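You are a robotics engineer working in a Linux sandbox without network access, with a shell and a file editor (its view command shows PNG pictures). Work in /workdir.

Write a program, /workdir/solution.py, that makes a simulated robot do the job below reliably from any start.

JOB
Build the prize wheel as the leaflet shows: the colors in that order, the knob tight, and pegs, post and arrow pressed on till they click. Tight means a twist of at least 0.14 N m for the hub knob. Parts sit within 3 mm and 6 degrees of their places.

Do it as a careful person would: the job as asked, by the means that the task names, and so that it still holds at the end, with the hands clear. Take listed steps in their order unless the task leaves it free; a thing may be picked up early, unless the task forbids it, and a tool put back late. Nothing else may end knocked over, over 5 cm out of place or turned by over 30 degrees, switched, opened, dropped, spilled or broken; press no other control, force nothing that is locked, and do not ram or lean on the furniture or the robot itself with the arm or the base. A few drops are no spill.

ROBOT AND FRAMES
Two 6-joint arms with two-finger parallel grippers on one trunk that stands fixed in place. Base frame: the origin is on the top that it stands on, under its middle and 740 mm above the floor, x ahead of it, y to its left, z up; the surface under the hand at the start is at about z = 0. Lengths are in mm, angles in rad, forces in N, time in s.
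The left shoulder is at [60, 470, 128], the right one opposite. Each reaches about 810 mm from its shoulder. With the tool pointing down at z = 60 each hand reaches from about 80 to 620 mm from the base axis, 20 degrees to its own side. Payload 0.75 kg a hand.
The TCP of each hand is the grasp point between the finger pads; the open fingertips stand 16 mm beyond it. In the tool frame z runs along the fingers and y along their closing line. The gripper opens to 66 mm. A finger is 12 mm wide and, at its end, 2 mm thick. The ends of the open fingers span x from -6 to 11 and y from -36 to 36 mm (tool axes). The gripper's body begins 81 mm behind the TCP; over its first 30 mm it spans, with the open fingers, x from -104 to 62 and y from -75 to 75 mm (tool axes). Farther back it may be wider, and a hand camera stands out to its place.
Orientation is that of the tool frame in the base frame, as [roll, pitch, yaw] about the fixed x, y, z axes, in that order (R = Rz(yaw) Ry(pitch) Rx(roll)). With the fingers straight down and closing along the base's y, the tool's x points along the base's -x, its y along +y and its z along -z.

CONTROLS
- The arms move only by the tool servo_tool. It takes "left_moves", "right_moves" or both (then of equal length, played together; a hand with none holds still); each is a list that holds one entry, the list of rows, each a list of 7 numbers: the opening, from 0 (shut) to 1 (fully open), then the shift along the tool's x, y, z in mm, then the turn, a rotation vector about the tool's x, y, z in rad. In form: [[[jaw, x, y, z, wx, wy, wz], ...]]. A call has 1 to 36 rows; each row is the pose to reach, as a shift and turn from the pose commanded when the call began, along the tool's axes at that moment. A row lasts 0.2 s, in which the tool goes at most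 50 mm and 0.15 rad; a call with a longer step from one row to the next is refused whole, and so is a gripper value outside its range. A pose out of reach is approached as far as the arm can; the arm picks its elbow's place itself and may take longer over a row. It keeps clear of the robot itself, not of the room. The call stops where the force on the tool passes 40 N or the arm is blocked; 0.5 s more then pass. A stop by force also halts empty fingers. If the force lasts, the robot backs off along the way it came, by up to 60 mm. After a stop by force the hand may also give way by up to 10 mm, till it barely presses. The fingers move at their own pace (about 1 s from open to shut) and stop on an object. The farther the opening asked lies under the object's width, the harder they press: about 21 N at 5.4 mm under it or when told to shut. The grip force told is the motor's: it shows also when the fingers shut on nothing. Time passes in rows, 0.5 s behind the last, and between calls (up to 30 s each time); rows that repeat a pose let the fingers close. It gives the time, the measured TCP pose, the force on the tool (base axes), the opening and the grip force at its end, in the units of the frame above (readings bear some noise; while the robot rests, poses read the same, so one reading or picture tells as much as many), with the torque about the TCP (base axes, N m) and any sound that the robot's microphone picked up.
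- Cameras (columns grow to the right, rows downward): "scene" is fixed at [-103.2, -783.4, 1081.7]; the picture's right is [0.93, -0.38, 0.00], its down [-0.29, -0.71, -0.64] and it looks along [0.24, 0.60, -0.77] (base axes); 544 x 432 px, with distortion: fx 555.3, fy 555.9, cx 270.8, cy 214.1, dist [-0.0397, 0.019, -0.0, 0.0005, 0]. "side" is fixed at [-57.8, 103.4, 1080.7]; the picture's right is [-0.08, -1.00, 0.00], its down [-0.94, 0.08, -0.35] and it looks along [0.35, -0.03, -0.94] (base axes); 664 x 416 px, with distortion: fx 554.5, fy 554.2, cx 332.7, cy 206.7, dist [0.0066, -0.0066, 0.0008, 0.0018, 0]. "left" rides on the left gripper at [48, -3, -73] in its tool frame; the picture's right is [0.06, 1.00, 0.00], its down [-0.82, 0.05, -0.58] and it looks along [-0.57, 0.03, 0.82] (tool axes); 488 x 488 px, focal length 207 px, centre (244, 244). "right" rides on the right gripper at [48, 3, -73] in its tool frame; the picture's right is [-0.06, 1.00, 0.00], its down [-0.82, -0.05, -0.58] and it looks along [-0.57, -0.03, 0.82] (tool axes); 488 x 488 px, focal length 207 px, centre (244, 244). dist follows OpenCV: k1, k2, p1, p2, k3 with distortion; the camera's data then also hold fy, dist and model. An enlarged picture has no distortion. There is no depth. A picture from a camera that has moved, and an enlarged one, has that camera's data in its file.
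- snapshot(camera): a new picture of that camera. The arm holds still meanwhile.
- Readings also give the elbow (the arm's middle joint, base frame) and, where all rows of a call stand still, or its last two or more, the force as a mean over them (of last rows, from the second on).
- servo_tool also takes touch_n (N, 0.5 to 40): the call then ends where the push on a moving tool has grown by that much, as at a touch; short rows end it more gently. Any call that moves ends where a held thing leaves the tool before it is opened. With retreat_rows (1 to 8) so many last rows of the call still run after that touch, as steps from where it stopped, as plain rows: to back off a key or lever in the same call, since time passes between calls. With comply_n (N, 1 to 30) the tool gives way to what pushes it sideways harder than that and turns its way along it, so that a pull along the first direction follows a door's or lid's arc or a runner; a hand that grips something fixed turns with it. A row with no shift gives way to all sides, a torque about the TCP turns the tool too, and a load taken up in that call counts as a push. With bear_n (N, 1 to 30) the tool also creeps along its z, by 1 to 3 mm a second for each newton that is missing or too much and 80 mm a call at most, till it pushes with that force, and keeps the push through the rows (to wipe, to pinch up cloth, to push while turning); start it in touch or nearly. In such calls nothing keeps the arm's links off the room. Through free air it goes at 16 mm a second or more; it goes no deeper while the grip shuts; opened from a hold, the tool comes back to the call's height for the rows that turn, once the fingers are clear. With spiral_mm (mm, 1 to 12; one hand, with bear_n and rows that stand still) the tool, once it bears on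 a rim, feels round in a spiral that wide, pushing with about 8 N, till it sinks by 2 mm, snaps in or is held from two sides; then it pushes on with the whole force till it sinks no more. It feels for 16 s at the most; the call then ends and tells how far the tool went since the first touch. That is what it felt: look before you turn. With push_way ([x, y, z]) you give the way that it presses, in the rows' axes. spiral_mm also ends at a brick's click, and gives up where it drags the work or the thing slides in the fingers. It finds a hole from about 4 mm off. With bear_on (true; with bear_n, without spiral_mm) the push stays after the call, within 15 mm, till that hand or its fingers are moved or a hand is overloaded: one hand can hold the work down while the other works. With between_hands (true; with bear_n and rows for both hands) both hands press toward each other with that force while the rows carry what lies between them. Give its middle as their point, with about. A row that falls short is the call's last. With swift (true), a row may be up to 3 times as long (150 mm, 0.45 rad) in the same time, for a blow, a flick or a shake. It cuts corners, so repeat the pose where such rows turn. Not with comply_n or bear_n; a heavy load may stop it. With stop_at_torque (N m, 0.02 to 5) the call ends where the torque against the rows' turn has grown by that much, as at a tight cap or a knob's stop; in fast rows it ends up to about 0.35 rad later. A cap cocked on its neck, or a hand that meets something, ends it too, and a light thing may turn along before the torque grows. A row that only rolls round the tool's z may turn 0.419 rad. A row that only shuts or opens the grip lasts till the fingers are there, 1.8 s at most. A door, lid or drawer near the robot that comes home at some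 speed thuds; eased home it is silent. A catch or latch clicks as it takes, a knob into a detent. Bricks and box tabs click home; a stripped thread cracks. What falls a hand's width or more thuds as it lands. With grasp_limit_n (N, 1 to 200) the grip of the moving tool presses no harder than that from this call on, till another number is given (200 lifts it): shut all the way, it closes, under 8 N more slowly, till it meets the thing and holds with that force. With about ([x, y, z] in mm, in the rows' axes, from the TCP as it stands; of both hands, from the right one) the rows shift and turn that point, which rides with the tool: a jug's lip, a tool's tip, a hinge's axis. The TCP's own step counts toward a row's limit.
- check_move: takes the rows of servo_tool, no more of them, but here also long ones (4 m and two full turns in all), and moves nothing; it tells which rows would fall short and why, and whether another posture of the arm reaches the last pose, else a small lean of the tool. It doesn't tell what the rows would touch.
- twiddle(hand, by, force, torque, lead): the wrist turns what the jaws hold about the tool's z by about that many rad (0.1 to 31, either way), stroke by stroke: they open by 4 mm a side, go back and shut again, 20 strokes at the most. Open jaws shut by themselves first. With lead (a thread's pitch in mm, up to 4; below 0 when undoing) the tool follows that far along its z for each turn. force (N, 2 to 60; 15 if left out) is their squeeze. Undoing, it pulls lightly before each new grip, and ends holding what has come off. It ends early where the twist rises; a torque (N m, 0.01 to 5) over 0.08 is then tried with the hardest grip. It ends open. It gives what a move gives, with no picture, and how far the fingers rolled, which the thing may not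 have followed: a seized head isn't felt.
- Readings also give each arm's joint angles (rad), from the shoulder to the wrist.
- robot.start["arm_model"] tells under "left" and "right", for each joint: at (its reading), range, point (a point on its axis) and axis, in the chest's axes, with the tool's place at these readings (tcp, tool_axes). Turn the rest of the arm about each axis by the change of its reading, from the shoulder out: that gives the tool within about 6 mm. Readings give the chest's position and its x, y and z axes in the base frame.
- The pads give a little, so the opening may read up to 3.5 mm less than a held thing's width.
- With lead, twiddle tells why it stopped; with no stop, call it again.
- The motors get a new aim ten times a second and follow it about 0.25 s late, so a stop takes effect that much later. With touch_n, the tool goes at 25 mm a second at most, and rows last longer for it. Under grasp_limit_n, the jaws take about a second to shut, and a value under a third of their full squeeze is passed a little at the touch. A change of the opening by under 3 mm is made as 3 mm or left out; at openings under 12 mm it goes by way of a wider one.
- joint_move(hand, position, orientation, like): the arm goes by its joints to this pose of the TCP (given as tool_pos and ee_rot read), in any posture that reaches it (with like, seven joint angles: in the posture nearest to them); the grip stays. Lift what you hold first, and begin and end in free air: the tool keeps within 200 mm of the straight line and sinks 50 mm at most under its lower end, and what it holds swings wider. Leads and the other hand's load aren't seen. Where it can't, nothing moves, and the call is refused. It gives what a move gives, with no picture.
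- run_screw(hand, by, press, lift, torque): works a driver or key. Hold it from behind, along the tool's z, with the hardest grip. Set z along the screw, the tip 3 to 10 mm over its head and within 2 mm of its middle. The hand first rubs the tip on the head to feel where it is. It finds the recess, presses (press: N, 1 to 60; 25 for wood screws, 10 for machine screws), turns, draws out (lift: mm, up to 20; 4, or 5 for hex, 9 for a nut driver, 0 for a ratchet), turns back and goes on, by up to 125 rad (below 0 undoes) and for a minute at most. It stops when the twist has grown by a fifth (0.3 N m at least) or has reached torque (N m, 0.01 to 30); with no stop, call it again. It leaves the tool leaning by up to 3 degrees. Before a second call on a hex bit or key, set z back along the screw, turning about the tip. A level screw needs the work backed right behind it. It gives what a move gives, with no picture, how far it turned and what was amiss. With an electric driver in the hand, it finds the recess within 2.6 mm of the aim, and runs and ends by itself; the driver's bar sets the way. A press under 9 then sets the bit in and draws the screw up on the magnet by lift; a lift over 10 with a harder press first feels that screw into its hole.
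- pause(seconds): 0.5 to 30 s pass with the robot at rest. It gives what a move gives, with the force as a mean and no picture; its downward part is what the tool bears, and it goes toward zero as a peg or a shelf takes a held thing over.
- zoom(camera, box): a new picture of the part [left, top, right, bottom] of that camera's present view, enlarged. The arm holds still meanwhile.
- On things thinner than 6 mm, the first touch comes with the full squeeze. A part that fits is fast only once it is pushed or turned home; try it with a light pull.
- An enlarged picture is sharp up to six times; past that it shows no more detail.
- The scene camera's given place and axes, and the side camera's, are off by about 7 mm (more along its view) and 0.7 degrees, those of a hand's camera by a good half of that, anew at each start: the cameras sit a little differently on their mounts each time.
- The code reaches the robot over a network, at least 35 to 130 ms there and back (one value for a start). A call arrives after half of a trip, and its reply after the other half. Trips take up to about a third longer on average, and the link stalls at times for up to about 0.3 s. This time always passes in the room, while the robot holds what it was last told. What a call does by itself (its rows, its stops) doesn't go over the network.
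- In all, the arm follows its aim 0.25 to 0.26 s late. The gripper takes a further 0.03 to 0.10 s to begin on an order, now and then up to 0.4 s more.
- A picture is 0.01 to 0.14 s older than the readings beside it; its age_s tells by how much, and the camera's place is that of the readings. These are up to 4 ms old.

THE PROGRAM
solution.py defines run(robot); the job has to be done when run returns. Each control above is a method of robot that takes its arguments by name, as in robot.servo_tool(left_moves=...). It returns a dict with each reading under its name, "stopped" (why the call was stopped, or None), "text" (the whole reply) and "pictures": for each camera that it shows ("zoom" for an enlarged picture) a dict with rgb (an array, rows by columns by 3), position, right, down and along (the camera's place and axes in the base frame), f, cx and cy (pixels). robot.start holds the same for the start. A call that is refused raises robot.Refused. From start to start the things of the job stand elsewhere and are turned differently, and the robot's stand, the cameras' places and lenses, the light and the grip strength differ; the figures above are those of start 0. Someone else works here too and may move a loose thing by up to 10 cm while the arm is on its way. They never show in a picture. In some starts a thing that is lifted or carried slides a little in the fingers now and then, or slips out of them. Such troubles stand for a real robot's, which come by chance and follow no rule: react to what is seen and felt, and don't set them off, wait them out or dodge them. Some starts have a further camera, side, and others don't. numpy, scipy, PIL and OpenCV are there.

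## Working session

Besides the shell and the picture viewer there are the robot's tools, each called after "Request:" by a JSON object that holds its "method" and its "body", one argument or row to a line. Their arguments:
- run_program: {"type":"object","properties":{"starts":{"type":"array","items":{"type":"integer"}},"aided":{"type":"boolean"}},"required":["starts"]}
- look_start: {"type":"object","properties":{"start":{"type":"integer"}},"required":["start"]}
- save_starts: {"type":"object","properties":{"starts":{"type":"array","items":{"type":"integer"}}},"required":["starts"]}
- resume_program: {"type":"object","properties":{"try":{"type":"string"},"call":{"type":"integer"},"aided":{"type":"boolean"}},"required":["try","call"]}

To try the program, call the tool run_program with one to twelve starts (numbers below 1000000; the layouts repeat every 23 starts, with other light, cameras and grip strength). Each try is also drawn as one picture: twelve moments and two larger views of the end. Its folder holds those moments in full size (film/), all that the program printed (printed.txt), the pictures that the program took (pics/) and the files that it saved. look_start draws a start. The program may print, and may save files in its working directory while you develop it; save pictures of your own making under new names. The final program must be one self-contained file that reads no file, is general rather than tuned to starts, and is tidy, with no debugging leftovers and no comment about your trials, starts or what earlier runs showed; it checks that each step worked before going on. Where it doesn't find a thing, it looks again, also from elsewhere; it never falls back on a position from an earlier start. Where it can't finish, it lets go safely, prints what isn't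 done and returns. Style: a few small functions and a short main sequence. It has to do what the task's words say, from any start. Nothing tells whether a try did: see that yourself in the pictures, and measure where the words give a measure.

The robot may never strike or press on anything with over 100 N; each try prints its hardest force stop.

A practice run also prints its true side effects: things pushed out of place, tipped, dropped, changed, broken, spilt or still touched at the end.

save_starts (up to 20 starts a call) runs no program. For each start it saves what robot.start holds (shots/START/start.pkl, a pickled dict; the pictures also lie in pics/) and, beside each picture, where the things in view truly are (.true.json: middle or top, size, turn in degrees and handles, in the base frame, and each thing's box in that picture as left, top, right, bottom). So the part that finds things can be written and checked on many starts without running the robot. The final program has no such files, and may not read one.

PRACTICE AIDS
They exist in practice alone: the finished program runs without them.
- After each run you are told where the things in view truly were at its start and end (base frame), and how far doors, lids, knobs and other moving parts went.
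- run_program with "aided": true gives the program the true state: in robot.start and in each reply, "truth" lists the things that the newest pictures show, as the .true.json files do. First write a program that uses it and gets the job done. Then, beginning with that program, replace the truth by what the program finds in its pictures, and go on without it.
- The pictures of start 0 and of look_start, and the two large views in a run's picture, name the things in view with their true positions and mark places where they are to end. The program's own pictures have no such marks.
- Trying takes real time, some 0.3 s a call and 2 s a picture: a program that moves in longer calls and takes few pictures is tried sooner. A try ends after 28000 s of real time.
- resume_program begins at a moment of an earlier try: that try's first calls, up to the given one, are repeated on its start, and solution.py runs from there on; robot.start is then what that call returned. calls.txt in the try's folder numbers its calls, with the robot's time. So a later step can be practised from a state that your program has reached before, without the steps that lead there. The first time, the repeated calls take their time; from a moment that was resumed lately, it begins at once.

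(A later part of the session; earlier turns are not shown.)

```bash
cd /workdir; cat src/h_plan.py src/i_bench.py
```

```text
# ---------------------------------------------------------------- choosing an arm and a grip

TURNS = np.arange(24) * np.pi / 12
TILTS = (0, 0.25, -0.25, 0.5, -0.5, 0.75, -0.75)
TIPS = np.array([3.5, 0, 16])
# how far above its seat a part first meets what it goes on, and how far the fingers open beyond it to let go
ENTRY = {"bearing": 55, "disc": 43, "knob": 12, "wedge": 4.5, "peg": 10.3, "post": 14.7, "arrow": 8}
LEEWAY = 7.0
# the cost of setting a part down on its way
DETOUR = 3.5


class Grip:
    """The tool's pose on a part, from where the lowest fingertip goes. A grip that is not final only serves to move the part."""

    def __init__(self, spot, yaw, width, tilt, roll=0.0, cost=0.0, final=True):
        rise = 4.8 * abs(np.sin(tilt)) + (width + LEEWAY) / 2 * abs(np.sin(roll))
        self.tool = spot @ pose(Z * rise, Z * yaw) @ DOWN @ pose(turn=X * roll) @ pose(turn=Y * tilt) @ pose(-TIPS)
        self.width, self.cost, self.final = width, cost + 6 * abs(roll), final

    def opening(self, leeway=LEEWAY):
        return min(self.width + leeway, OPEN)


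def upright_grips(spot, sides, tilts=TILTS, rolls=(0,), final=True):
    return [Grip(pose(spot), yaw, width, tilt, roll, 3 * abs(tilt), final and not roll)
            for yaw, width in sides for tilt in tilts for roll in rolls]


def slanted_grips(spot, width, rolls):
    """Grips on a thing that lies on its side. Taken aslant from its top end, it can be stood up; best with the camera above."""
    return [Grip(spot, yaw, width, tilt * side, roll, 3 * abs(tilt - 0.7) + 0.5 * (side < 0) if tilt > 0.5 else abs(tilt),
                 tilt > 0.5 and abs(roll) < 0.25)
            for yaw, side in ((0, 1), (np.pi, -1)) for tilt in (0.7, 0.61, 0.52, 0.3, 0, -0.3, -0.6) for roll in rolls]


ROUND = {width: [(yaw, width) for yaw in TURNS] for width in (13, 30, 32, 33)}
ACROSS = [(np.pi / 2, 51), (-np.pi / 2, 51)]
GRIPS = {"bearing": upright_grips(Z * 2, ROUND[32]),
         "disc": upright_grips(Z * 12, ROUND[30]),
         "knob": [Grip(flat(0, 0, yaw, 3) @ pose(-X * TIPS[0]), yaw=0, width=33, tilt=0) for yaw in TURNS[1::2]] +
                 upright_grips(Z * 3, ROUND[33][::2], TILTS[1:], final=False),
         "wedge": upright_grips(Z * 6.5, ACROSS, np.arange(-3, 4) * 0.2) +
                  [grip for y in (-9, 0, 9) for grip in upright_grips((0, y, 1.5), ACROSS, TILTS, (-0.15, 0, 0.15), False)],
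         "peg": slanted_grips(inv(LYING) @ pose((1.5, 0, 1.2)), 13, (0, 0.17, -0.17, 0.34, -0.34)),
         "post": upright_grips(Z * 28, [(k * np.pi / 2, (13.8, 19.3)[k % 2]) for k in range(4)]),
         "arrow": upright_grips(Z * 2.5, [(0, 15.7), (np.pi, 15.7)], TILTS, (0, 0.2, -0.2))}


def hold_cost(room, arm, where, grip, leeway, rise):
    tool = where @ grip.tool
    return room.approach_cost(arm, tool, grip.opening(leeway), rise) if tool[2, 2] < -0.4 else np.inf


def options(room, holds, places, leeway, rise):
    """For each arm and grip that can hold a thing at one of the places: the least cost, and that place."""
    found, known = {}, {}
    for (arm, grip), where in itertools.product(holds, places):
        key = arm.name, grip.width, (np.round(where @ grip.tool, 2) + 0.0).tobytes()
        if key not in known:
            known[key] = hold_cost(room, arm, where, grip, leeway, rise)
        if known[key] < found.get((arm, grip), (np.inf,))[0]:
            found[arm, grip] = known[key], where
    return found


def stopover(room, thing, firsts, seconds):
    """The best way to set a thing down on the table with one of the first holds, for one of the second: cost, arm, grip, place."""
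    spots, spare = room.free_spots(extent(thing.kind)[1] / 2 + 8)
    best = np.inf, None, None, None
    for arms in itertools.product(*(dict.fromkeys(arm for arm, _ in costs) for costs in (firsts, seconds))):
        holds = [sorted(((cost, *key) for key, cost in costs.items() if key[0] is arm), key=cheapest)[:8]
                 for arm, costs in zip(arms, (firsts, seconds))]
        far = np.max([abs(norm(spots - shoulder(arm.name)[:2]) - 380) for arm in arms], 0)
        chosen = []
        for spot in spots[np.argsort(np.clip(far, 80, None) - 2 * np.clip(spare, 0, 25))]:
            if all(norm(spot - other) > 35 for other in chosen) and len(chosen) < (5 if best[0] < np.inf else 25):
                chosen.append(spot)
                for yaw in TURNS[::2]:
                    where = flat(*spot, yaw) @ OUTLINES[thing.kind][0] @ pose(-extent(thing.kind)[0] * (1, 1, 0))
                    down, up = (min(((cost + hold_cost(room, arm, where, grip, LEEWAY, 25), arm, grip) for cost, arm, grip in some),
                                    key=cheapest) for some in holds)
                    best = min(best, (down[0] + up[0], *down[1:], where), key=cheapest)
    return best


def plan(room, arms, thing, seats):
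    """The arm and grip to take a thing with, its pose for that, where to bring it, and whether that is one of its seats."""
    holds = list(itertools.product(arms, GRIPS[thing.kind]))
    spins = TURNS[::2] if thing.kind == "peg" and thing.pose[2, 2] > 0.9 else [0]
    picks = options(room, holds, [thing.pose @ flat(0, 0, spin) for spin in spins], LEEWAY, 25)
    picks = {(arm, grip): pick for (arm, grip), pick in picks.items() if arm.is_allowed(pick[1] @ grip.tool)}
    holds = [(arm, grip) for arm, grip in holds if grip.final and ((arm, grip) in picks or grip.cost < 1)]
    places = options(room, holds, seats, LEEWAY - 2, ENTRY[thing.kind] + 12)
    firsts, seconds = ({key: cost + key[1].cost + 3 * thing.shunned.count(key) for key, (cost, _) in found.items()} for found in (picks, places))
    if not firsts or not seconds:
        raise Trouble(f"no hand can {'mount' if firsts else 'take'} the {thing}")
    cost, *best = min(((picks[key][0] + seconds[key], *key, places[key][1], True) for key in seconds if key in picks),
                      key=cheapest, default=(np.inf,))
    if cost > min(firsts.values()) + min(seconds.values()) + DETOUR:
        relay = stopover(room, thing, firsts, seconds)
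        cost, *best = min((cost, *best), (relay[0] + DETOUR, *relay[1:], False), key=cheapest)
    if cost == np.inf:
        raise Trouble(f"no way to bring the {thing} to its seat")
    dbg('plan', thing, best[0].name, GRIPS[thing.kind].index(best[1]), round(cost, 1), '' if best[3] else ('RELAY', best[2][:2, 3]))  #D
    arm, grip, target, final = best
    return arm, grip, picks[arm, grip][1], target, final


# ---------------------------------------------------------------- the two arms and what they know of the table

class Bench:
    def __init__(self, robot):
        self.arms = [Arm(robot, name) for name in SIDE]
        self.things, self.views, self.colours = [], [], None
        self.leaflet = leaflet_steps(700), flat(500, 0) @ LEANING

    def all(self, kind):
        return [thing for thing in self.things if thing.kind == kind]

    def solids(self, *without):
        without += tuple(arm.held for arm in self.arms)
        return FIXTURES + [thing.solid for thing in self.things if thing not in without]

    def room(self, *without):
        return Room(self.solids(*without) + [self.leaflet])

    def move(self, arm, tool):
        """Brings a hand up, and over to the safe height above a pose."""
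        up, end = column(arm, arm.model.tool(arm.goal)), column(arm, tool)[-1]
        if up[-1] is None or end is None:
            raise Trouble(f"a place is out of the {arm.name} arm's reach")
        arm.play(up + self.room().route(arm, up[-1], end))

    def park(self, arm):
        rest = flat(290, 430 * SIDE[arm.name], 0, 240) @ DOWN
        if norm(gap(arm.tool, rest)[:3]) > 40:
            self.move(arm, rest)

    def travel(self, arm, tool):
        for other in self.arms:
            if other is not arm:
                self.park(other)
        self.move(arm, tool)

    def view(self, arm, target, distance=330, yaw=0.0, tilt=0.0, roll=0.0, size=0):
        """A picture of a point from above, or from as near to that as the arm can get; None where it can't."""
        target, room, best = np.array(target, float), self.room(), (np.inf, None)
        heading = np.arctan2(*(target - shoulder(arm.name))[1::-1])
        for extra, lean in itertools.product((0, 30, 60), np.arange(-0.8, 0.7, 0.2)):
            tool = pose(turn=Z * (heading + yaw)) @ DOWN @ pose(turn=Y * (tilt + lean)) @ pose(turn=X * roll)
            tool[:3, 3] = target - tool[:3, :3] @ (CAMERA[arm.name][:3, 3] + (distance + extra) * np.array([-0.13, 0, 0.99]))
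            if apply(tool, np.r_[BODY, [TIPS]])[:, 2].min() > SAFE_HEIGHT:
                cost = room.cost(arm, arm.model.joints(tool), OPEN) + 2.5 * abs(lean) + extra / 40
                best = min(best, (cost, tool), key=cheapest)
        if best[1] is not None:
            arm.jaw = OPEN
            self.travel(arm, best[1])
            return arm.look(target, size)


# ---------------------------------------------------------------- getting to know the table

SURVEY = [(330, 420), (540, 400), (520, 130), (310, 150), (340, 20), (90, 60), (110, 280)]
SECOND_SURVEY = [(230, 520), (430, 520), (600, 270), (420, 270), (480, 20), (200, 20), (210, 240), (20, 200), (30, 330)]
ANGLES = [(0, 0, 0.35), (1.2, 0, 0), (2.3, 0.3, -0.3), (0.3, -0.4, -0.35), (-1.2, 0, 0), (-2.3, 0.3, 0.3)]
PARTS = {"base": 1, "disc": 1, "wedge": 6, "arrow": 1, "knob": 1, "bearing": 1, "peg": 6, "post": 1}
ROUGH = (10, 10, 10, 0.05, 0.05, 0.05)


def survey(bench, spots, distance=330, yaw=0.0):
    views = [bench.view(arm, (x, y * SIDE[arm.name], 0), distance, yaw * SIDE[arm.name]) for arm in bench.arms for x, y in spots]
    return [view for view in views if view]


def rough_fit(view):
    """The base as one view shows it, fitted from many guesses since the camera's pose is only roughly known."""
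    guesses = [guess for guess in likely_places([view], "base", [], TABLE, 3, 5.0) if looks_right([view], Thing("base", guess))]
    best = max((settle([view], "base", guess, [], ROUGH, 20) for guess in guesses), key=Fit.merit, default=None)
    for _ in range(3 if best and best.count > 40 else 0):
        shifts = [np.r_[(best.pose[:3, 3] - view.eye) * 0.06, 0, 0, 0], *np.eye(6)[3:] * 0.07]
        guesses = [nudge(best.pose, shift * sign) for shift in shifts for sign in (1, -1)] + [best.pose @ flat(0, 0, np.pi)]
        best = max([best] + [fit([view], SHAPES["base"], guess, ROUGH, 12) for guess in guesses], key=Fit.merit)
    return best


def rough_base(views):
    """The views that agree on the base before the arms are calibrated, each with its fit."""
    for view in views:
        view.base = view.base or rough_fit(view)
    found = [(view, view.base) for view in views if view.base and view.base.count > 60 and view.base.share > 0.72]

    def agreeing(result):
        return [(view, other) for view, other in found if (abs(gap(result.pose, other.pose)) < (60, 60, 50, 0.2, 0.2, 0.3)).all()]
    return max((agreeing(result) for _, result in found), key=lambda group: sum(result.count for _, result in group), default=[])


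def refine(bench, sightings, things):
    """Adjusts the arms' models, the views and the things' places to sightings; returns the share of them that agree."""
    models = {arm.name: arm.model for arm in bench.arms}
    places = adjust(models, sightings, [thing.pose for thing in things])
    for thing, where in zip(things, places):
        thing.pose = where
    for view in bench.views:
        view.place(models[view.arm])
    dbg('refine', ' '.join('%s%d:%.0f' % (s.arm[0], s.key, norm(s.miss(models[s.arm], places[s.key]))) for s in sightings))  #D
    return np.mean([norm(s.miss(models[s.arm], places[s.key])) < 6 for s in sightings])


def calibrate(bench):
    """Learns where the hands and their cameras truly are, from many views of the large parts; tells if that worked."""
    found = rough_base(bench.views)
    if not found:
        return False
    base = Thing("base", max(found, key=lambda pair: pair[1].count)[1].pose)
    bench.views += filter(None, [bench.view(arm, base.pose[:3, 3] * (1, 1, 0), 240, *angles) for arm in bench.arms for angles in ANGLES])
    found = rough_base(bench.views)
    if min(sum(view.arm == name for view, _ in found) for name in SIDE) < 3:
        return False
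    refine(bench, [Sighting(view, 0, result) for view, result in found], [base])
    things = [base]
    for slack, reach, more in ((6, 9, ()), (3, 5, ("disc", "wedge")), (1.5, 2, ())):
        for kind in more:
            things += search(bench.views, kind, FIXTURES + [thing.solid for thing in things], PARTS[kind], least=0.5)
        sightings = []
        for view, (key, thing) in itertools.product(bench.views, enumerate(things)):
            if norm(thing.middle - view.eye) < 480:
                result = fit_part([view], thing.kind, thing.pose, slack * np.array([1, 1, 1, 0.0033, 0.0033, 0.005]), reach)
                if result.count > (15 if thing.kind == "wedge" else 60) and result.share > 0.65:
                    sightings.append(Sighting(view, key, result))
        agreed = refine(bench, sightings, things) if sightings else 0
    bench.things = [base]
    return agreed > 0.75


def touch_off(bench, arm):
    """Learns the length of a hand's fingers by a light touch on the table."""
    room = bench.room()
    spots, _ = room.free_spots(40)
    for spot in spots[np.argsort(norm(spots - (330, 130 * SIDE[arm.name])))]:
        tool = flat(*spot, np.arctan2(*(spot - shoulder(arm.name)[:2])[::-1]), 8) @ DOWN @ pose(-TIPS)
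        if room.approach_cost(arm, tool, 20, 20) < 3:
            arm.jaw = 20
            bench.travel(arm, tool)
            come_down(arm, tool)
            for depth in (6, 5, 4):
                arm.dip(depth)
                if apply(arm.model.tool(arm.goal), TIPS)[2] < apply(arm.tool, TIPS)[2] - 4:
                    break
            arm.model.longer += np.clip(apply(arm.tool, finger_points(arm.width))[:, 2].min(), -5, 6)
            dbg('touch', arm.name, spot, arm.model.longer, depth, arm.reply[arm.name + '_force'])  #D
            arm.dip(-10)
            return


def find_parts(bench):
    """Adds the parts that the views show and that are not known yet; returns what is still missing."""
    if not bench.colours:
        leaflet, bench.colours = find_leaflet(bench.views)
        if leaflet:
            bench.leaflet = leaflet_steps(424), leaflet.pose
    board = SHAPES["leaflet"], bench.leaflet[1]
    for kind, count in PARTS.items():
        if len(bench.all(kind)) < count:
            bench.things += search(bench.views, kind, bench.solids() + [board], count - len(bench.all(kind)))
    name_colours(bench.all("wedge"))
    return [kind for kind, count in PARTS.items() if len(bench.all(kind)) < count] + ["leaflet"] * (not bench.colours)


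def get_to_know(bench):
    for yaw in (0, 0.6, -0.6):
        bench.things, bench.views = [], survey(bench, SURVEY, 330, yaw)
        if calibrate(bench):
            break
    else:
        raise Trouble("the base was not found")
    missing = find_parts(bench)
    for yaw in (0.8, -0.8):
        if missing:
            dbg('missing', missing)  #D
            bench.views += survey(bench, SECOND_SURVEY, 260, yaw)
            missing = find_parts(bench)
    for arm in bench.arms[::-1]:
        touch_off(bench, arm)
    dbg(' '.join('%s(%d,%d)%.2f' % (t, *t.middle[:2], getattr(t, 'share', 0)) for t in bench.things), missing)  #D
    return missing
```

```bash
cd /workdir; cat src/j_hands.py
```

```text
# ---------------------------------------------------------------- looking closely

DISC_HEIGHT = 30.6


def hiders(bench, thing, *without):
    """The solids that may hide a thing from a camera."""
    others = [solid for solid in bench.solids(thing, *without)[len(FIXTURES):] if norm(solid[1][:2, 3] - thing.middle[:2]) < 220]
    return others + [(arm.held.shape, arm.tool @ arm.carried) for arm in bench.arms if arm.held]


def first_good(results):
    """The first of some fits that is clearly right, or else the best."""
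    best = None
    for result in results:
        best = max(best or result, result, key=Fit.merit)
        if best.share > 0.8 or best.total < 10:
            break
    return best


def around(where, distance):
    return [where] + [pose((*shift, 0)) @ where for shift in ring(distance, 6)]


def examine(bench, arm, thing):
    """Corrects the place of a loose thing by a close picture; tells whether it is still there."""
    view = arm.look(thing.middle, extent(thing.kind)[1] + 20)
    slack = (4, 4, *((1.5, 0.05, 0.05) if thing.rest is None else (0.4, 0.003, 0.003)), 0.001 if thing.kind == "bearing" else 0.2)
    result = first_good(settle([view], thing.kind, guess, hiders(bench, thing), slack, 5) for guess in around(thing.levelled, 6))
    dbg('examine', thing, result.count, round(result.share, 2), gap(thing.pose, result.pose))  #D
    there = result.share > 0.62 and result.count > 20
    if there:
        thing.pose = result.pose
    return there


def check_hold(arm):
    """Measures how the held thing sits between the fingers. Of what it finds, only a slide along them is kept for the next look."""
    thing, tips = arm.held, arm.tool @ pose(TIPS)
    view = arm.look(apply(arm.tool @ arm.grasp, extent(thing.kind)[0]), extent(thing.kind)[1] + 14)
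    slides = [np.eye(4)] + [pose((x, 0, z), Y * turn) for turn in (0, 0.2, -0.2, 0.45, -0.45) for x, z in [(0, 0), *ring(6, 4)]][1:]
    result = first_good(fit_part([view], thing.kind, tips @ slide @ pose(-TIPS) @ arm.grasp, (2.5, 0.6, 2.5, 0.01, 0.12, 0.04), 4, pivot=tips)
                        for slide in slides)
    carried = arm.model.mount @ inv(view.camera) @ result.pose
    dbg('hold', thing, result.count, round(result.share, 2), gap(arm.carried, carried), arm.width)  #D
    if result.share < 0.55:
        raise Trouble(f"the {thing} sits badly in the hand")
    slide = pose(-TIPS) @ carried @ inv(arm.grasp) @ pose(TIPS)
    arm.carried, arm.grasp = carried, pose(TIPS + slide[:3, 3] * (1, 0, 1), turn_of(slide) * Y) @ pose(-TIPS) @ arm.grasp


def locate(bench, views, thing, slack):
    """Corrects the place of the base or the mounted disc; tells whether the views show it there."""
    base = bench.all("base")[0]
    base.pose = base.levelled
    if thing.parent:
        thing.place = flat(*AXLE, yaw_of(thing.place), DISC_HEIGHT)
    riders = [rider for rider in bench.things if rider.parent is thing]
    slacks, solids = (slack, slack, 0.7, 0.005, 0.005, 0.01 * slack), [(rider.shape, rider.place) for rider in riders]
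    result = first_good(fit_part(views, thing.kind, guess, slacks, 2 + 1.5 * slack, hiders(bench, thing, *riders), riders=solids)
                        for guess in around(thing.pose, 4 * slack))
    dbg('locate', thing, result.count, round(result.share, 2), gap(thing.pose, result.pose))  #D
    there = result.share > 0.55 and result.count > 20
    if there:
        base.pose = pose(gap(thing.pose, result.pose)[:3]) @ base.pose
        thing.pose = result.pose
    return there


def check_seat(bench, views, thing):
    """Counts a part as mounted if the views show it on the seat that it was brought to, and as loose if not."""
    parent, seat = thing.seat
    thing.parent, thing.place = parent, raised(seat, thing.thread)
    result = first_good(fit_part(views, thing.kind, guess, (2, 2, 2, 0.06, 0.06, 0.05), 4, hiders(bench, thing))
                        for guess in [raised(thing.pose, 4)] + around(thing.pose, 5))
    off = gap(np.eye(4), inv(thing.pose) @ result.pose)
    dbg('seat', thing, result.count, round(result.share, 2), off)  #D
    if thing.kind == "knob" and result.share > 0.4 and norm(off[:2]) < 3:
        thing.thread = max(thing.thread + off[2] * (abs(off[2]) > 1.5), 0)
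    elif result.share < 0.6 or norm(off[:2]) > 2.6 or off[2] > 1.6 or norm(off[3:5]) > 0.09:
        where = result.pose if result.share > 0.6 else thing.pose
        thing.parent, thing.place, thing.rest = None, where, None
    elif thing.kind == "disc":
        thing.pose = result.pose
    return thing.parent is not None


# ---------------------------------------------------------------- looking for what is not where it was

def find_again(bench, arm, thing):
    """Looks for a thing first nearby and then all over the table."""
    last, views = thing.middle * (1, 1, 0), []
    thing.missed.append(thing.middle)
    area = np.clip([last[:2] - 240, last[:2] + 240], *TABLE)
    looks = [(arm, last, 300, yaw) for yaw in (0, 1.4, -1.4)]
    looks += [(other, (x, y * SIDE[other.name], 0), 300) for other in bench.arms for x, y in SURVEY + SECOND_SURVEY]
    for count, look in enumerate(looks):
        views += filter(None, [bench.view(*look)])
        riders = [rider for rider in bench.things if rider.parent is thing]
        solids = bench.solids(thing, *riders) + [(SHAPES["leaflet"], bench.leaflet[1])]
        for found in search(views[-3:], thing.kind, solids, 2, area if count < 3 else TABLE, 0.8 if count < 2 else 0.7):
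            fresh = found.share > 0.88 or all(norm(found.middle - spot) > 4 for spot in thing.missed)
            if fresh and (thing.kind != "wedge" or hue_gap(found.hue, thing.hue) < 20):
                dbg('found again', thing, last, found.middle, found.share)  #D
                thing.pose, thing.rest = found.pose, found.rest
                return
    raise Trouble(f"the {thing} is lost")


def match_colours(views, disc, wedges):
    """Counts the disc's turn in whole pockets by the colours of the wedges on it."""
    def miss(place):
        disc.place = place
        return sum(min(hue_gap(hue, wedge.hue) + 40 * (saturation < 0.3), 40) for wedge in wedges for hue, saturation, _ in [tint(views, wedge)])

    disc.place = min([disc.place @ flat(0, 0, k * SIXTH) for k in range(6)], key=miss)


def look_over(bench, parts):
    """Finds the wheel anew with an empty hand, and checks the seats of these parts."""
    base, disc = bench.all("base")[0], bench.all("disc")[0]
    hub = apply(base.pose, (*AXLE, 0))
    arm = min(bench.arms, key=lambda arm: norm(hub - shoulder(arm.name)))
    views = list(filter(None, [bench.view(arm, hub + Z * 30, 240, *angles, size=300) for angles in ANGLES[:2] + ANGLES[4:5]]))
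    seen = disc.parent and locate(bench, views, disc, 3)
    if not locate(bench, views, base, 3) and not seen:
        return find_again(bench, arm, base)
    if seen:
        locate(bench, views, disc, 1)
        match_colours(views, disc, [wedge for wedge in bench.all("wedge") if wedge.parent])
    for part in parts:
        if part.seat:
            check_seat(bench, views, part)


# ---------------------------------------------------------------- taking and placing

def come_down(arm, tool):
    arm.play(column(arm, tool, 10)[::-1] + [arm.model.joints(tool)])


def go_up(arm):
    arm.play(column(arm, arm.model.tool(arm.goal), 8))


def moved(before, after):
    step = gap(before, after)
    return norm(step[:3]) > 5 or norm(step[3:]) > 0.2


def approach(bench, thing, seats):
    """Brings an open hand close over a thing, following it if it has moved; returns the plan for it."""
    for _ in range(6):
        arm, grip, thing.pose, target, final = plan(bench.room(thing), bench.arms, thing, seats)
        planned, arm.jaw = thing.pose, OPEN
        bench.travel(arm, planned @ grip.tool)
        there = examine(bench, arm, thing)
        if there and not moved(planned, thing.pose):
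            arm.grip(grip.opening())
            tool = thing.pose @ grip.tool
            top = max(apply(thing.pose, prism.points)[:, 2].max() for prism in thing.shape)
            come_down(arm, raised(tool, top + 10 - apply(tool, TIPS)[2]))
            there = examine(bench, arm, thing)
            if there and not moved(planned, thing.pose):
                return arm, grip, target, final
        if not there:
            find_again(bench, arm, thing)
    raise Trouble(f"the {thing} does not keep its place")


def take(arm, thing, grip):
    """Picks a thing up from close over it."""
    thing.shunned.append((arm, grip))
    arm.hover(thing.pose @ grip.tool, TIPS, 0.8)
    arm.sink(thing.pose @ grip.tool, TIPS)
    arm.grip(0)
    dbg('grip', arm.width, arm.reply[arm.name + '_grip_force'])  #D
    if abs(arm.width - grip.width + 1) > 4:
        raise Trouble(f"the fingers missed the {thing}")
    carried = inv(arm.tool) @ thing.pose
    arm.carried = arm.grasp = pose(-Y * (carried @ grip.tool)[1, 3]) @ carried
    arm.held, arm.clicked, thing.seat = thing, False, None
    go_up(arm)
    check_hold(arm)
    thing.shunned.pop()


def let_go(arm, leeway):
    """Opens the fingers and lifts the hand."""
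    if arm.held:
        arm.held.pose, arm.held = arm.tool @ arm.carried, None
    arm.grip(max(arm.jaw, arm.width + 2 + leeway))
    go_up(arm)


def set_down(bench, arm, where):
    thing = arm.held
    bench.travel(arm, where @ inv(arm.carried))
    check_hold(arm)
    tool = where @ inv(arm.carried)
    come_down(arm, raised(tool, 8))
    arm.glide(raised(tool, -1.5), 2.5)
    thing.rest = OUTLINES[thing.kind][0]
    let_go(arm, 10)
    thing.pose = where


def put_aside(bench, arm):
    """Sets the held thing down on a free spot."""
    grip = Grip(np.eye(4), 0, arm.width + 1, 0)
    grip.tool = inv(arm.carried)
    where = stopover(bench.room(), arm.held, {(arm, grip): 0}, {(arm, grip): 0})[3]
    if where is None:
        raise Trouble(f"there is no room for the {arm.held}")
    set_down(bench, arm, where)


def free_hands(bench):
    """Lifts the hands after a trouble, and puts aside what they still hold."""
    for arm in bench.arms:
        arm.relax()
        if arm.held and arm.width > min(grip.width for grip in GRIPS[arm.held.kind]) - 5:
            go_up(arm)
            put_aside(bench, arm)
        else:
            thing = arm.held
            let_go(arm, 4)
            if thing and bench.room(thing).spare(thing.pose[None, :3, 3], 7) > 12:
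                thing.rest = OUTLINES[thing.kind][0]
                thing.pose = flat(*thing.pose[:2, 3], yaw_of(thing.pose)) @ thing.rest
            elif thing:
                thing.rest = None
```

```bash
cd /workdir; cat src/k_steps.py src/l_main.py; cat dev/tap.py dev/go.py; cat d.sh resume.sh
```

```text
# ---------------------------------------------------------------- putting a part on its seat

SNAP_FITS = "peg", "post", "arrow"
# how far to shift a part sideways, in turn, when it does not go in
MISSES = [(0, 0), (0, 0), *ring(1.2, 4), (0, 0), *ring(2.0, 6, 0.5), *ring(3.2, 8)]


def height_over(arm, seat):
    return apply(inv(seat), (arm.tool @ arm.carried)[:3, 3])[2]


def press_home(arm, seat):
    """Pushes the held thing down from a hover, harder step by step; tells whether it clicked home."""
    entry = ENTRY[arm.held.kind]
    arm.dip(height_over(arm, seat) - entry + 4)
    for push in range(3, 31, 3):
        arm.bear(push)
        dbg('  push', push, apply(inv(seat), (arm.tool @ arm.carried)[:3, 3]), arm.reply[arm.name + '_force'])  #D
        if arm.clicked or (push >= 9 and height_over(arm, seat) > entry - 4):
            break
    arm.bear(0)
    return arm.clicked


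def slide_home(arm, seat):
    """Lowers the held thing from a hover; tells whether it went down to where it rests."""
    kind = arm.held.kind
    entry, rest = ENTRY[kind], THREAD if kind == "knob" else 0
    for depth in (5, 4, 3):
        arm.dip(depth)
        dbg('  dip', apply(inv(seat), (arm.tool @ arm.carried)[:3, 3]), arm.reply[arm.name + '_force'])  #D
        if height_over(arm, seat) < entry - 2.5:
            break
    else:
        return False
    if entry - rest > 10:
        arm.glide(raised(seat, -2) @ inv(arm.carried), 3)
    if height_over(arm, seat) > rest + 0.5:
        arm.dip(3)
    dbg('  down', apply(inv(seat), (arm.tool @ arm.carried)[:3, 3]), arm.reply[arm.name + '_force'])  #D
    return height_over(arm, seat) < rest + 2.5


def insert(bench, arm, parent, seat):
    """Brings the held thing over its seat and tries, looking anew each time, till it is home."""
    thing, entry = arm.held, ENTRY[arm.held.kind]

    def tool(height):
        return raised(parent.pose @ seat, height) @ inv(arm.carried)

    bench.travel(arm, tool(entry))
    check_hold(arm)
    if not locate(bench, [arm.look(parent.middle, 330)], parent, 3) and thing.kind != "disc":
        raise Trouble(f"the {parent} is not where it was")
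    come_down(arm, tool(entry + 12))
    for miss in MISSES:
        check_hold(arm)
        locate(bench, [arm.look(apply(parent.pose @ seat, Z * entry), 110)], parent, 1)
        if bench.room().cost(arm, arm.model.joints(tool(2.5)), arm.width) == np.inf:
            raise Trouble(f"the {thing} has slid too far in the hand")
        arm.hover(pose((*miss, 0)) @ tool(entry), arm.carried[:3, 3], 0.45)
        if (press_home if thing.kind in SNAP_FITS else slide_home)(arm, parent.pose @ seat):
            return
        dbg('RETRY', thing)  #D
        arm.glide(raised(arm.tool, entry + 12 - height_over(arm, parent.pose @ seat)), 3)
    raise Trouble(f"the {thing} does not go in")


def confirm(bench, arm, thing):
    """Checks by a picture that a part that was let go is on its seat."""
    parent, seat = thing.seat
    views = [arm.look(apply(parent.pose @ seat, extent(thing.kind)[0]), extent(thing.kind)[1] + 60)]
    thing.parent, thing.place = parent, raised(seat, thing.thread)
    locate(bench, views, parent, 1)
    if not check_seat(bench, views, thing):
        raise Trouble(f"the {thing} is not on its seat")


# ---------------------------------------------------------------- screwing the knob on

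THREAD, PITCH, STROKE = 7.4, 1.25, 2.8
# the wrist's torque when the knob is tight, with a margin for the joint's friction
TIGHT = 0.31


def knob_hold(arm, knob):
    """The tool's pose deep on the mounted knob, with the wrist turned back; None out of reach."""
    place = apply(knob.parent.pose @ knob.seat[1], Z * (max(knob.thread, 0) + 16))
    q = arm.model.joints(pose(place) @ DOWN)
    return None if strain(arm, q) == np.inf else arm.model.tool(np.r_[q[:5], -STROKE])


def regrip(arm, knob):
    """Opens the fingers, turns the wrist back and shuts them on the knob."""
    arm.follow([arm.command()] * 2)
    arm.grip(46)
    arm.roll(-STROKE)
    arm.hover(raised(knob_hold(arm, knob), -3.5), np.zeros(3), 0.8)
    arm.grip(0)


def stroke(arm, knob):
    """Turns the knob, pushing it down, till the wrist's end or till the fingers slip; tells whether it got tight."""
    slips = 0
    while arm.goal[5] < STROKE - 0.05 and slips < 3:
        if arm.width < 28:
            raise Trouble("the knob slipped out of the fingers")
        gently = min(0.03 + 0.3 * (arm.goal[5] + STROKE), 0.15)
        step = min(1.4 if knob.thread > 1.2 else gently, STROKE - arm.goal[5])
        arm.roll(arm.goal[5] + step, 0.3, push=7)
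        knob.thread -= PITCH * step / (2 * np.pi)
        twist = -forward(arm.name, arm.q)[:3, 2] @ arm.reply[arm.name + "_moment"]
        dbg('  roll', knob.thread, twist, arm.width, arm.tool[:3, 3]) if twist > 0.12 or arm.goal[5] > STROKE - 0.05 else 0  #D
        if twist > TIGHT:
            return True
        slips += twist > 0.17
    return False


def tighten(bench, knob):
    """Runs the knob down its thread, stroke by stroke, till it is tight and a look shows it down on the hub."""
    arms = [arm for arm in bench.arms if knob_hold(arm, knob) is not None]
    if not arms:
        raise Trouble("the knob is out of reach")
    arm = min(arms, key=lambda arm: strain(arm, arm.model.joints(knob_hold(arm, knob))))
    arm.jaw = 46
    bench.travel(arm, knob_hold(arm, knob))
    locate(bench, [arm.look(knob.middle, 330)], knob.parent, 3)
    come_down(arm, raised(knob_hold(arm, knob), 4))
    for _ in range(14):
        regrip(arm, knob)
        if stroke(arm, knob):
            break
    else:
        raise Trouble("the knob does not get tight")
    arm.relax()
    let_go(arm, 10)
    knob.thread = 0
    confirm(bench, arm, knob)
    knob.tight = knob.thread == 0


# ---------------------------------------------------------------- the job

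ORDER = "bearing", "disc", "knob", "wedge", "peg", "post", "arrow"


def pocket(bench, wedge):
    """A wedge's place on the disc: its colour keeps the angle that the leaflet gives it."""
    mounted = next((other for other in bench.all("wedge") if other.parent), None)
    turn = yaw_of(mounted.place) - bench.colours[mounted.colour] if mounted else -SIXTH * round(yaw_of(bench.all("disc")[0].place) / SIXTH)
    angle = bench.colours[wedge.colour] + turn
    return flat(0, 0, angle - wrap(angle - SIXTH / 2, SIXTH)) @ pose((WEDGE_RADIUS, 0, POCKET_FLOOR))


def seats_of(bench, thing):
    """What a part goes on, and the poses there in which it may be let go."""
    base, disc = bench.all("base")[0], bench.all("disc")[0]
    if thing.kind == "wedge":
        return disc, [pocket(bench, thing) @ pose((26.3, 0, 0.3), Y * 0.1) @ pose(-X * 25.5)]
    if thing.kind == "peg":
        free = [stud for stud in STUDS if all(norm(peg.place[:2, 3] - stud) > 5 for peg in bench.all("peg") if peg.parent)]
        return disc, [flat(*stud, yaw, RIM_TOP) for stud in free for yaw in TURNS[::1 + (len(free) > 2)]]
    if thing.kind == "knob":
        return disc, [flat(0, 0, yaw, 30.8) for yaw in TURNS]
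    spot, yaws, height = {"bearing": (AXLE, TURNS, PLATE_TOP), "disc": (AXLE, TURNS[::4], DISC_HEIGHT),
                          "post": (SOCKET, (0, np.pi), PLATE_TOP), "arrow": (SOCKET, (np.pi,), 72.5)}[thing.kind]
    return base, [flat(*spot, yaw, height) for yaw in yaws]


def mount(bench, thing):
    """Puts a part on its seat, or else where a hand can take it better."""
    parent, seats = seats_of(bench, thing)
    arm, grip, target, final = approach(bench, thing, [parent.pose @ seat for seat in seats])
    take(arm, thing, grip)
    if not final:
        return set_down(bench, arm, target)
    seat = inv(parent.pose) @ target
    thing.seat, thing.thread = (parent, pocket(bench, thing) if thing.kind == "wedge" else seat), THREAD * (thing.kind == "knob")
    try:
        insert(bench, arm, parent, seat)
    except Trouble:
        if not arm.clicked:
            raise
    if thing.kind in SNAP_FITS:
        arm.held, (thing.parent, thing.place) = None, thing.seat
    let_go(arm, 4 if thing.kind == "wedge" else 8)
    if thing.kind not in SNAP_FITS:
        confirm(bench, arm, thing)


def next_part(bench):
    """The part whose turn it is; None when all are on."""
    for kind in ORDER:
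        for yaw in (0.4, -0.4, 1.2, None):
            if len(bench.all(kind)) == PARTS[kind] and (bench.colours or kind != "wedge"):
                break
            if yaw is None:
                raise Trouble(f"a {kind} was not found" if bench.colours else "the leaflet was not found")
            bench.views = survey(bench, SURVEY + SECOND_SURVEY, 240, yaw)
            find_parts(bench)
        waiting = [thing for thing in bench.all(kind) if not thing.parent or (kind == "knob" and not thing.tight)]
        if waiting:
            return min(waiting, key=lambda thing: thing.troubles)
    return None


def recover(bench, thing, trouble):
    """Gets ready for another try at a part."""
    print(f"trouble with the {thing}: {trouble}")
    dbg('TROUBLE', trouble)  #D
    checkpoint(bench, 'trouble')  #D
    thing.troubles += 1
    for _ in range(3):
        try:
            free_hands(bench)
            return look_over(bench, [thing] * (thing.kind not in SNAP_FITS))
        except Trouble as further:
            print("and then:", further)
            dbg('FURTHER', further)  #D
    raise trouble


def build(bench):
    for _ in range(80):
        thing = next_part(bench)
        if thing is None:
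            look_over(bench, bench.all("wedge"))
            thing = next_part(bench)
        if thing is None or thing.troubles > 7:
            return
        try:
            (tighten if thing.parent else mount)(bench, thing)
            checkpoint(bench, str(thing))  #D
        except Trouble as trouble:
            recover(bench, thing, trouble)


def finish(bench):
    """Brings the hands clear and tells what is not done."""
    for arm in bench.arms:
        try:
            if arm.held:
                arm.play(column(arm, arm.model.tool(arm.goal))[:1])
                let_go(arm, 8)
            bench.park(arm)
        except Trouble as trouble:
            print(trouble)
    for kind in ORDER:
        count = PARTS[kind] - sum(thing.parent is not None and (kind != "knob" or thing.tight) for thing in bench.all(kind))
        if count:
            print(f"not done: {count} x {kind}")


def run(robot):
    robot = Tap(robot)  #D
    bench = Bench(robot)
    try:
        get_to_know(bench)
        checkpoint(bench, 'known')  #D
        build(bench)
    except Trouble as trouble:
        print("giving up:", trouble)
    finish(bench)


# ======== DEV HARNESS (not part of the final program)
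import pickle, time, sys, base64, traceback
np.set_printoptions(precision=2, suppress=True, linewidth=200)
TAP=[None]
def dbg(*a):
    with open('dbg.txt','a') as f: print('%4d'%(TAP[0].calls if TAP[0] else 0),*[round(float(x),2) if isinstance(x,(float,np.floating)) else x for x in a],file=f)
class Tap:
    def __init__(s, robot, calls=0):
        s.robot, s.start, s.Refused, s.calls = robot, robot.start, robot.Refused, calls; TAP[0]=s
        s.f=open('log.pks','wb'); pickle.dump((calls,'start',{},robot.start),s.f)
    def __getattr__(s, k):
        if k.startswith('__'): raise AttributeError(k)
        def f(**a):
            s.calls+=1; r = getattr(s.robot, k)(**a); pickle.dump((s.calls,k,a,r if k in('zoom','snapshot') else {**r,'pictures':{}}),s.f); s.f.flush()
            extra=[l for l in r['text'].split('\n') if not l.startswith(('left','right','chest','clock','taken clock','stops so far','every row'))] if k not in('zoom','snapshot') else []
            if extra: dbg('TEXT',k,' / '.join(extra)[:300])
            return r
        return f
_fit=fit
def fit(views,shape,guess,slack,reach,others=(),pivot=None):
    r=_fit(views,shape,guess,slack,reach,others,pivot)
    if len(views)==1 and views[0].focal>208 and TAP[0]:
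        kind=lambda sh:next((k for k in SHAPES if SHAPES[k] is sh),None); v=views[0]
        if kind(shape) is None: return r
        with open('fits.pks','ab') as f: pickle.dump(dict(call=TAP[0].calls,kind=kind(shape),guess=guess,slack=slack,reach=reach,others=[(kind(s),w) for s,w in others],pivot=pivot,pose=r.pose,camera=v.camera,free=np.packbits(v.free),width=v.width),f)
    return r
def checkpoint(b,tag):
    ix=lambda t: None if t is None else b.things.index(t)
    st=dict(calls=TAP[0].calls,colours=b.colours,leaflet=b.leaflet[1],things=[{**{k:v for k,v in vars(t).items() if k not in('shape','shunned')},'parent':ix(t.parent),'seat':t.seat and (ix(t.seat[0]),t.seat[1])} for t in b.things],
        arms=[{**{k:v for k,v in vars(a).items() if k not in('robot','model','reply')},'held':ix(a.held),'errors':a.model.errors,'longer':a.model.longer} for a in b.arms])
    pickle.dump(st,open('ck_%d.pkl'%TAP[0].calls,'wb')); dbg('CHECKPOINT',tag,'cpu %.0f'%time.process_time())
def restore(robot,blob):
    st=pickle.loads(base64.b64decode(blob)); robot=Tap(robot,st['calls']); b=Bench.__new__(Bench)
    b.colours,b.leaflet,b.views=st['colours'],(leaflet_steps(424),st['leaflet']),[]
    b.things=[Thing(t['kind'],t['place']) for t in st['things']]; b.arms=[]
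    for t,d in zip(b.things,st['things']): vars(t).update(d); t.parent=None if d['parent'] is None else b.things[d['parent']]; t.seat=t.seat and (b.things[t.seat[0]],t.seat[1])
    for t in b.things:
        if t.parent and not t.seat: t.seat=t.parent,t.place; t.tight=True; t.thread=0
    for d in st['arms']:
        a=Arm.__new__(Arm); vars(a).update(d); a.robot=robot; a.model=Model(a.name); a.model.errors=d['errors']; a.model.longer=d.get('longer',1.5); a.held=None if d['held'] is None else b.things[d['held']]; a.reply=robot.start; a.clicked=False; a.grasp=d.get('grasp',a.carried); b.arms.append(a)
    return b
def truth(arm,names):
    r=arm.reply; T=r['truth']; T=T['things'] if isinstance(T,dict) else T
    return [(t['name'],t['centre'],t['yaw'],t['tilt']) for t in T if any(n in t['name'] for n in names)]
def go(bench):
    try: build(bench)
    except Trouble as trouble: print("not finished:", trouble)
    finish(bench)
#!/bin/sh
# d.sh RUN from to [grep pattern] : dbg lines
awk -v a=$2 -v b=$3 '$1+0>=a && $1+0<=b' runs/$1*/dbg.txt | grep -v -e refine -e sigma -e '^ \[' | grep -E "${4:-.}" | sed 's/  */ /g; s/\[ /[/g; s/\. / /g; s/ \]/]/g; s/\.\]/]/g' | cut -c1-${W:-150}
#!/bin/sh
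# usage: resume.sh run_dir call dev_file : builds solution.py that restores the checkpoint (dev_file defines go(bench))
python3 - "$@" <<'PY'
import sys,base64,glob
d=sorted(glob.glob('/workdir/runs/%s*'%sys.argv[1]))[0]
open('/workdir/tmp/res.py','w').write('BLOB=%r\ndef run(robot):\n    go(restore(robot,BLOB))\n'%base64.b64encode(open('%s/ck_%s.pkl'%(d,sys.argv[2]),'rb').read()))
print(d.split('/')[-1])
PY
./build.sh dev/tap.py $3 tmp/res.py
```

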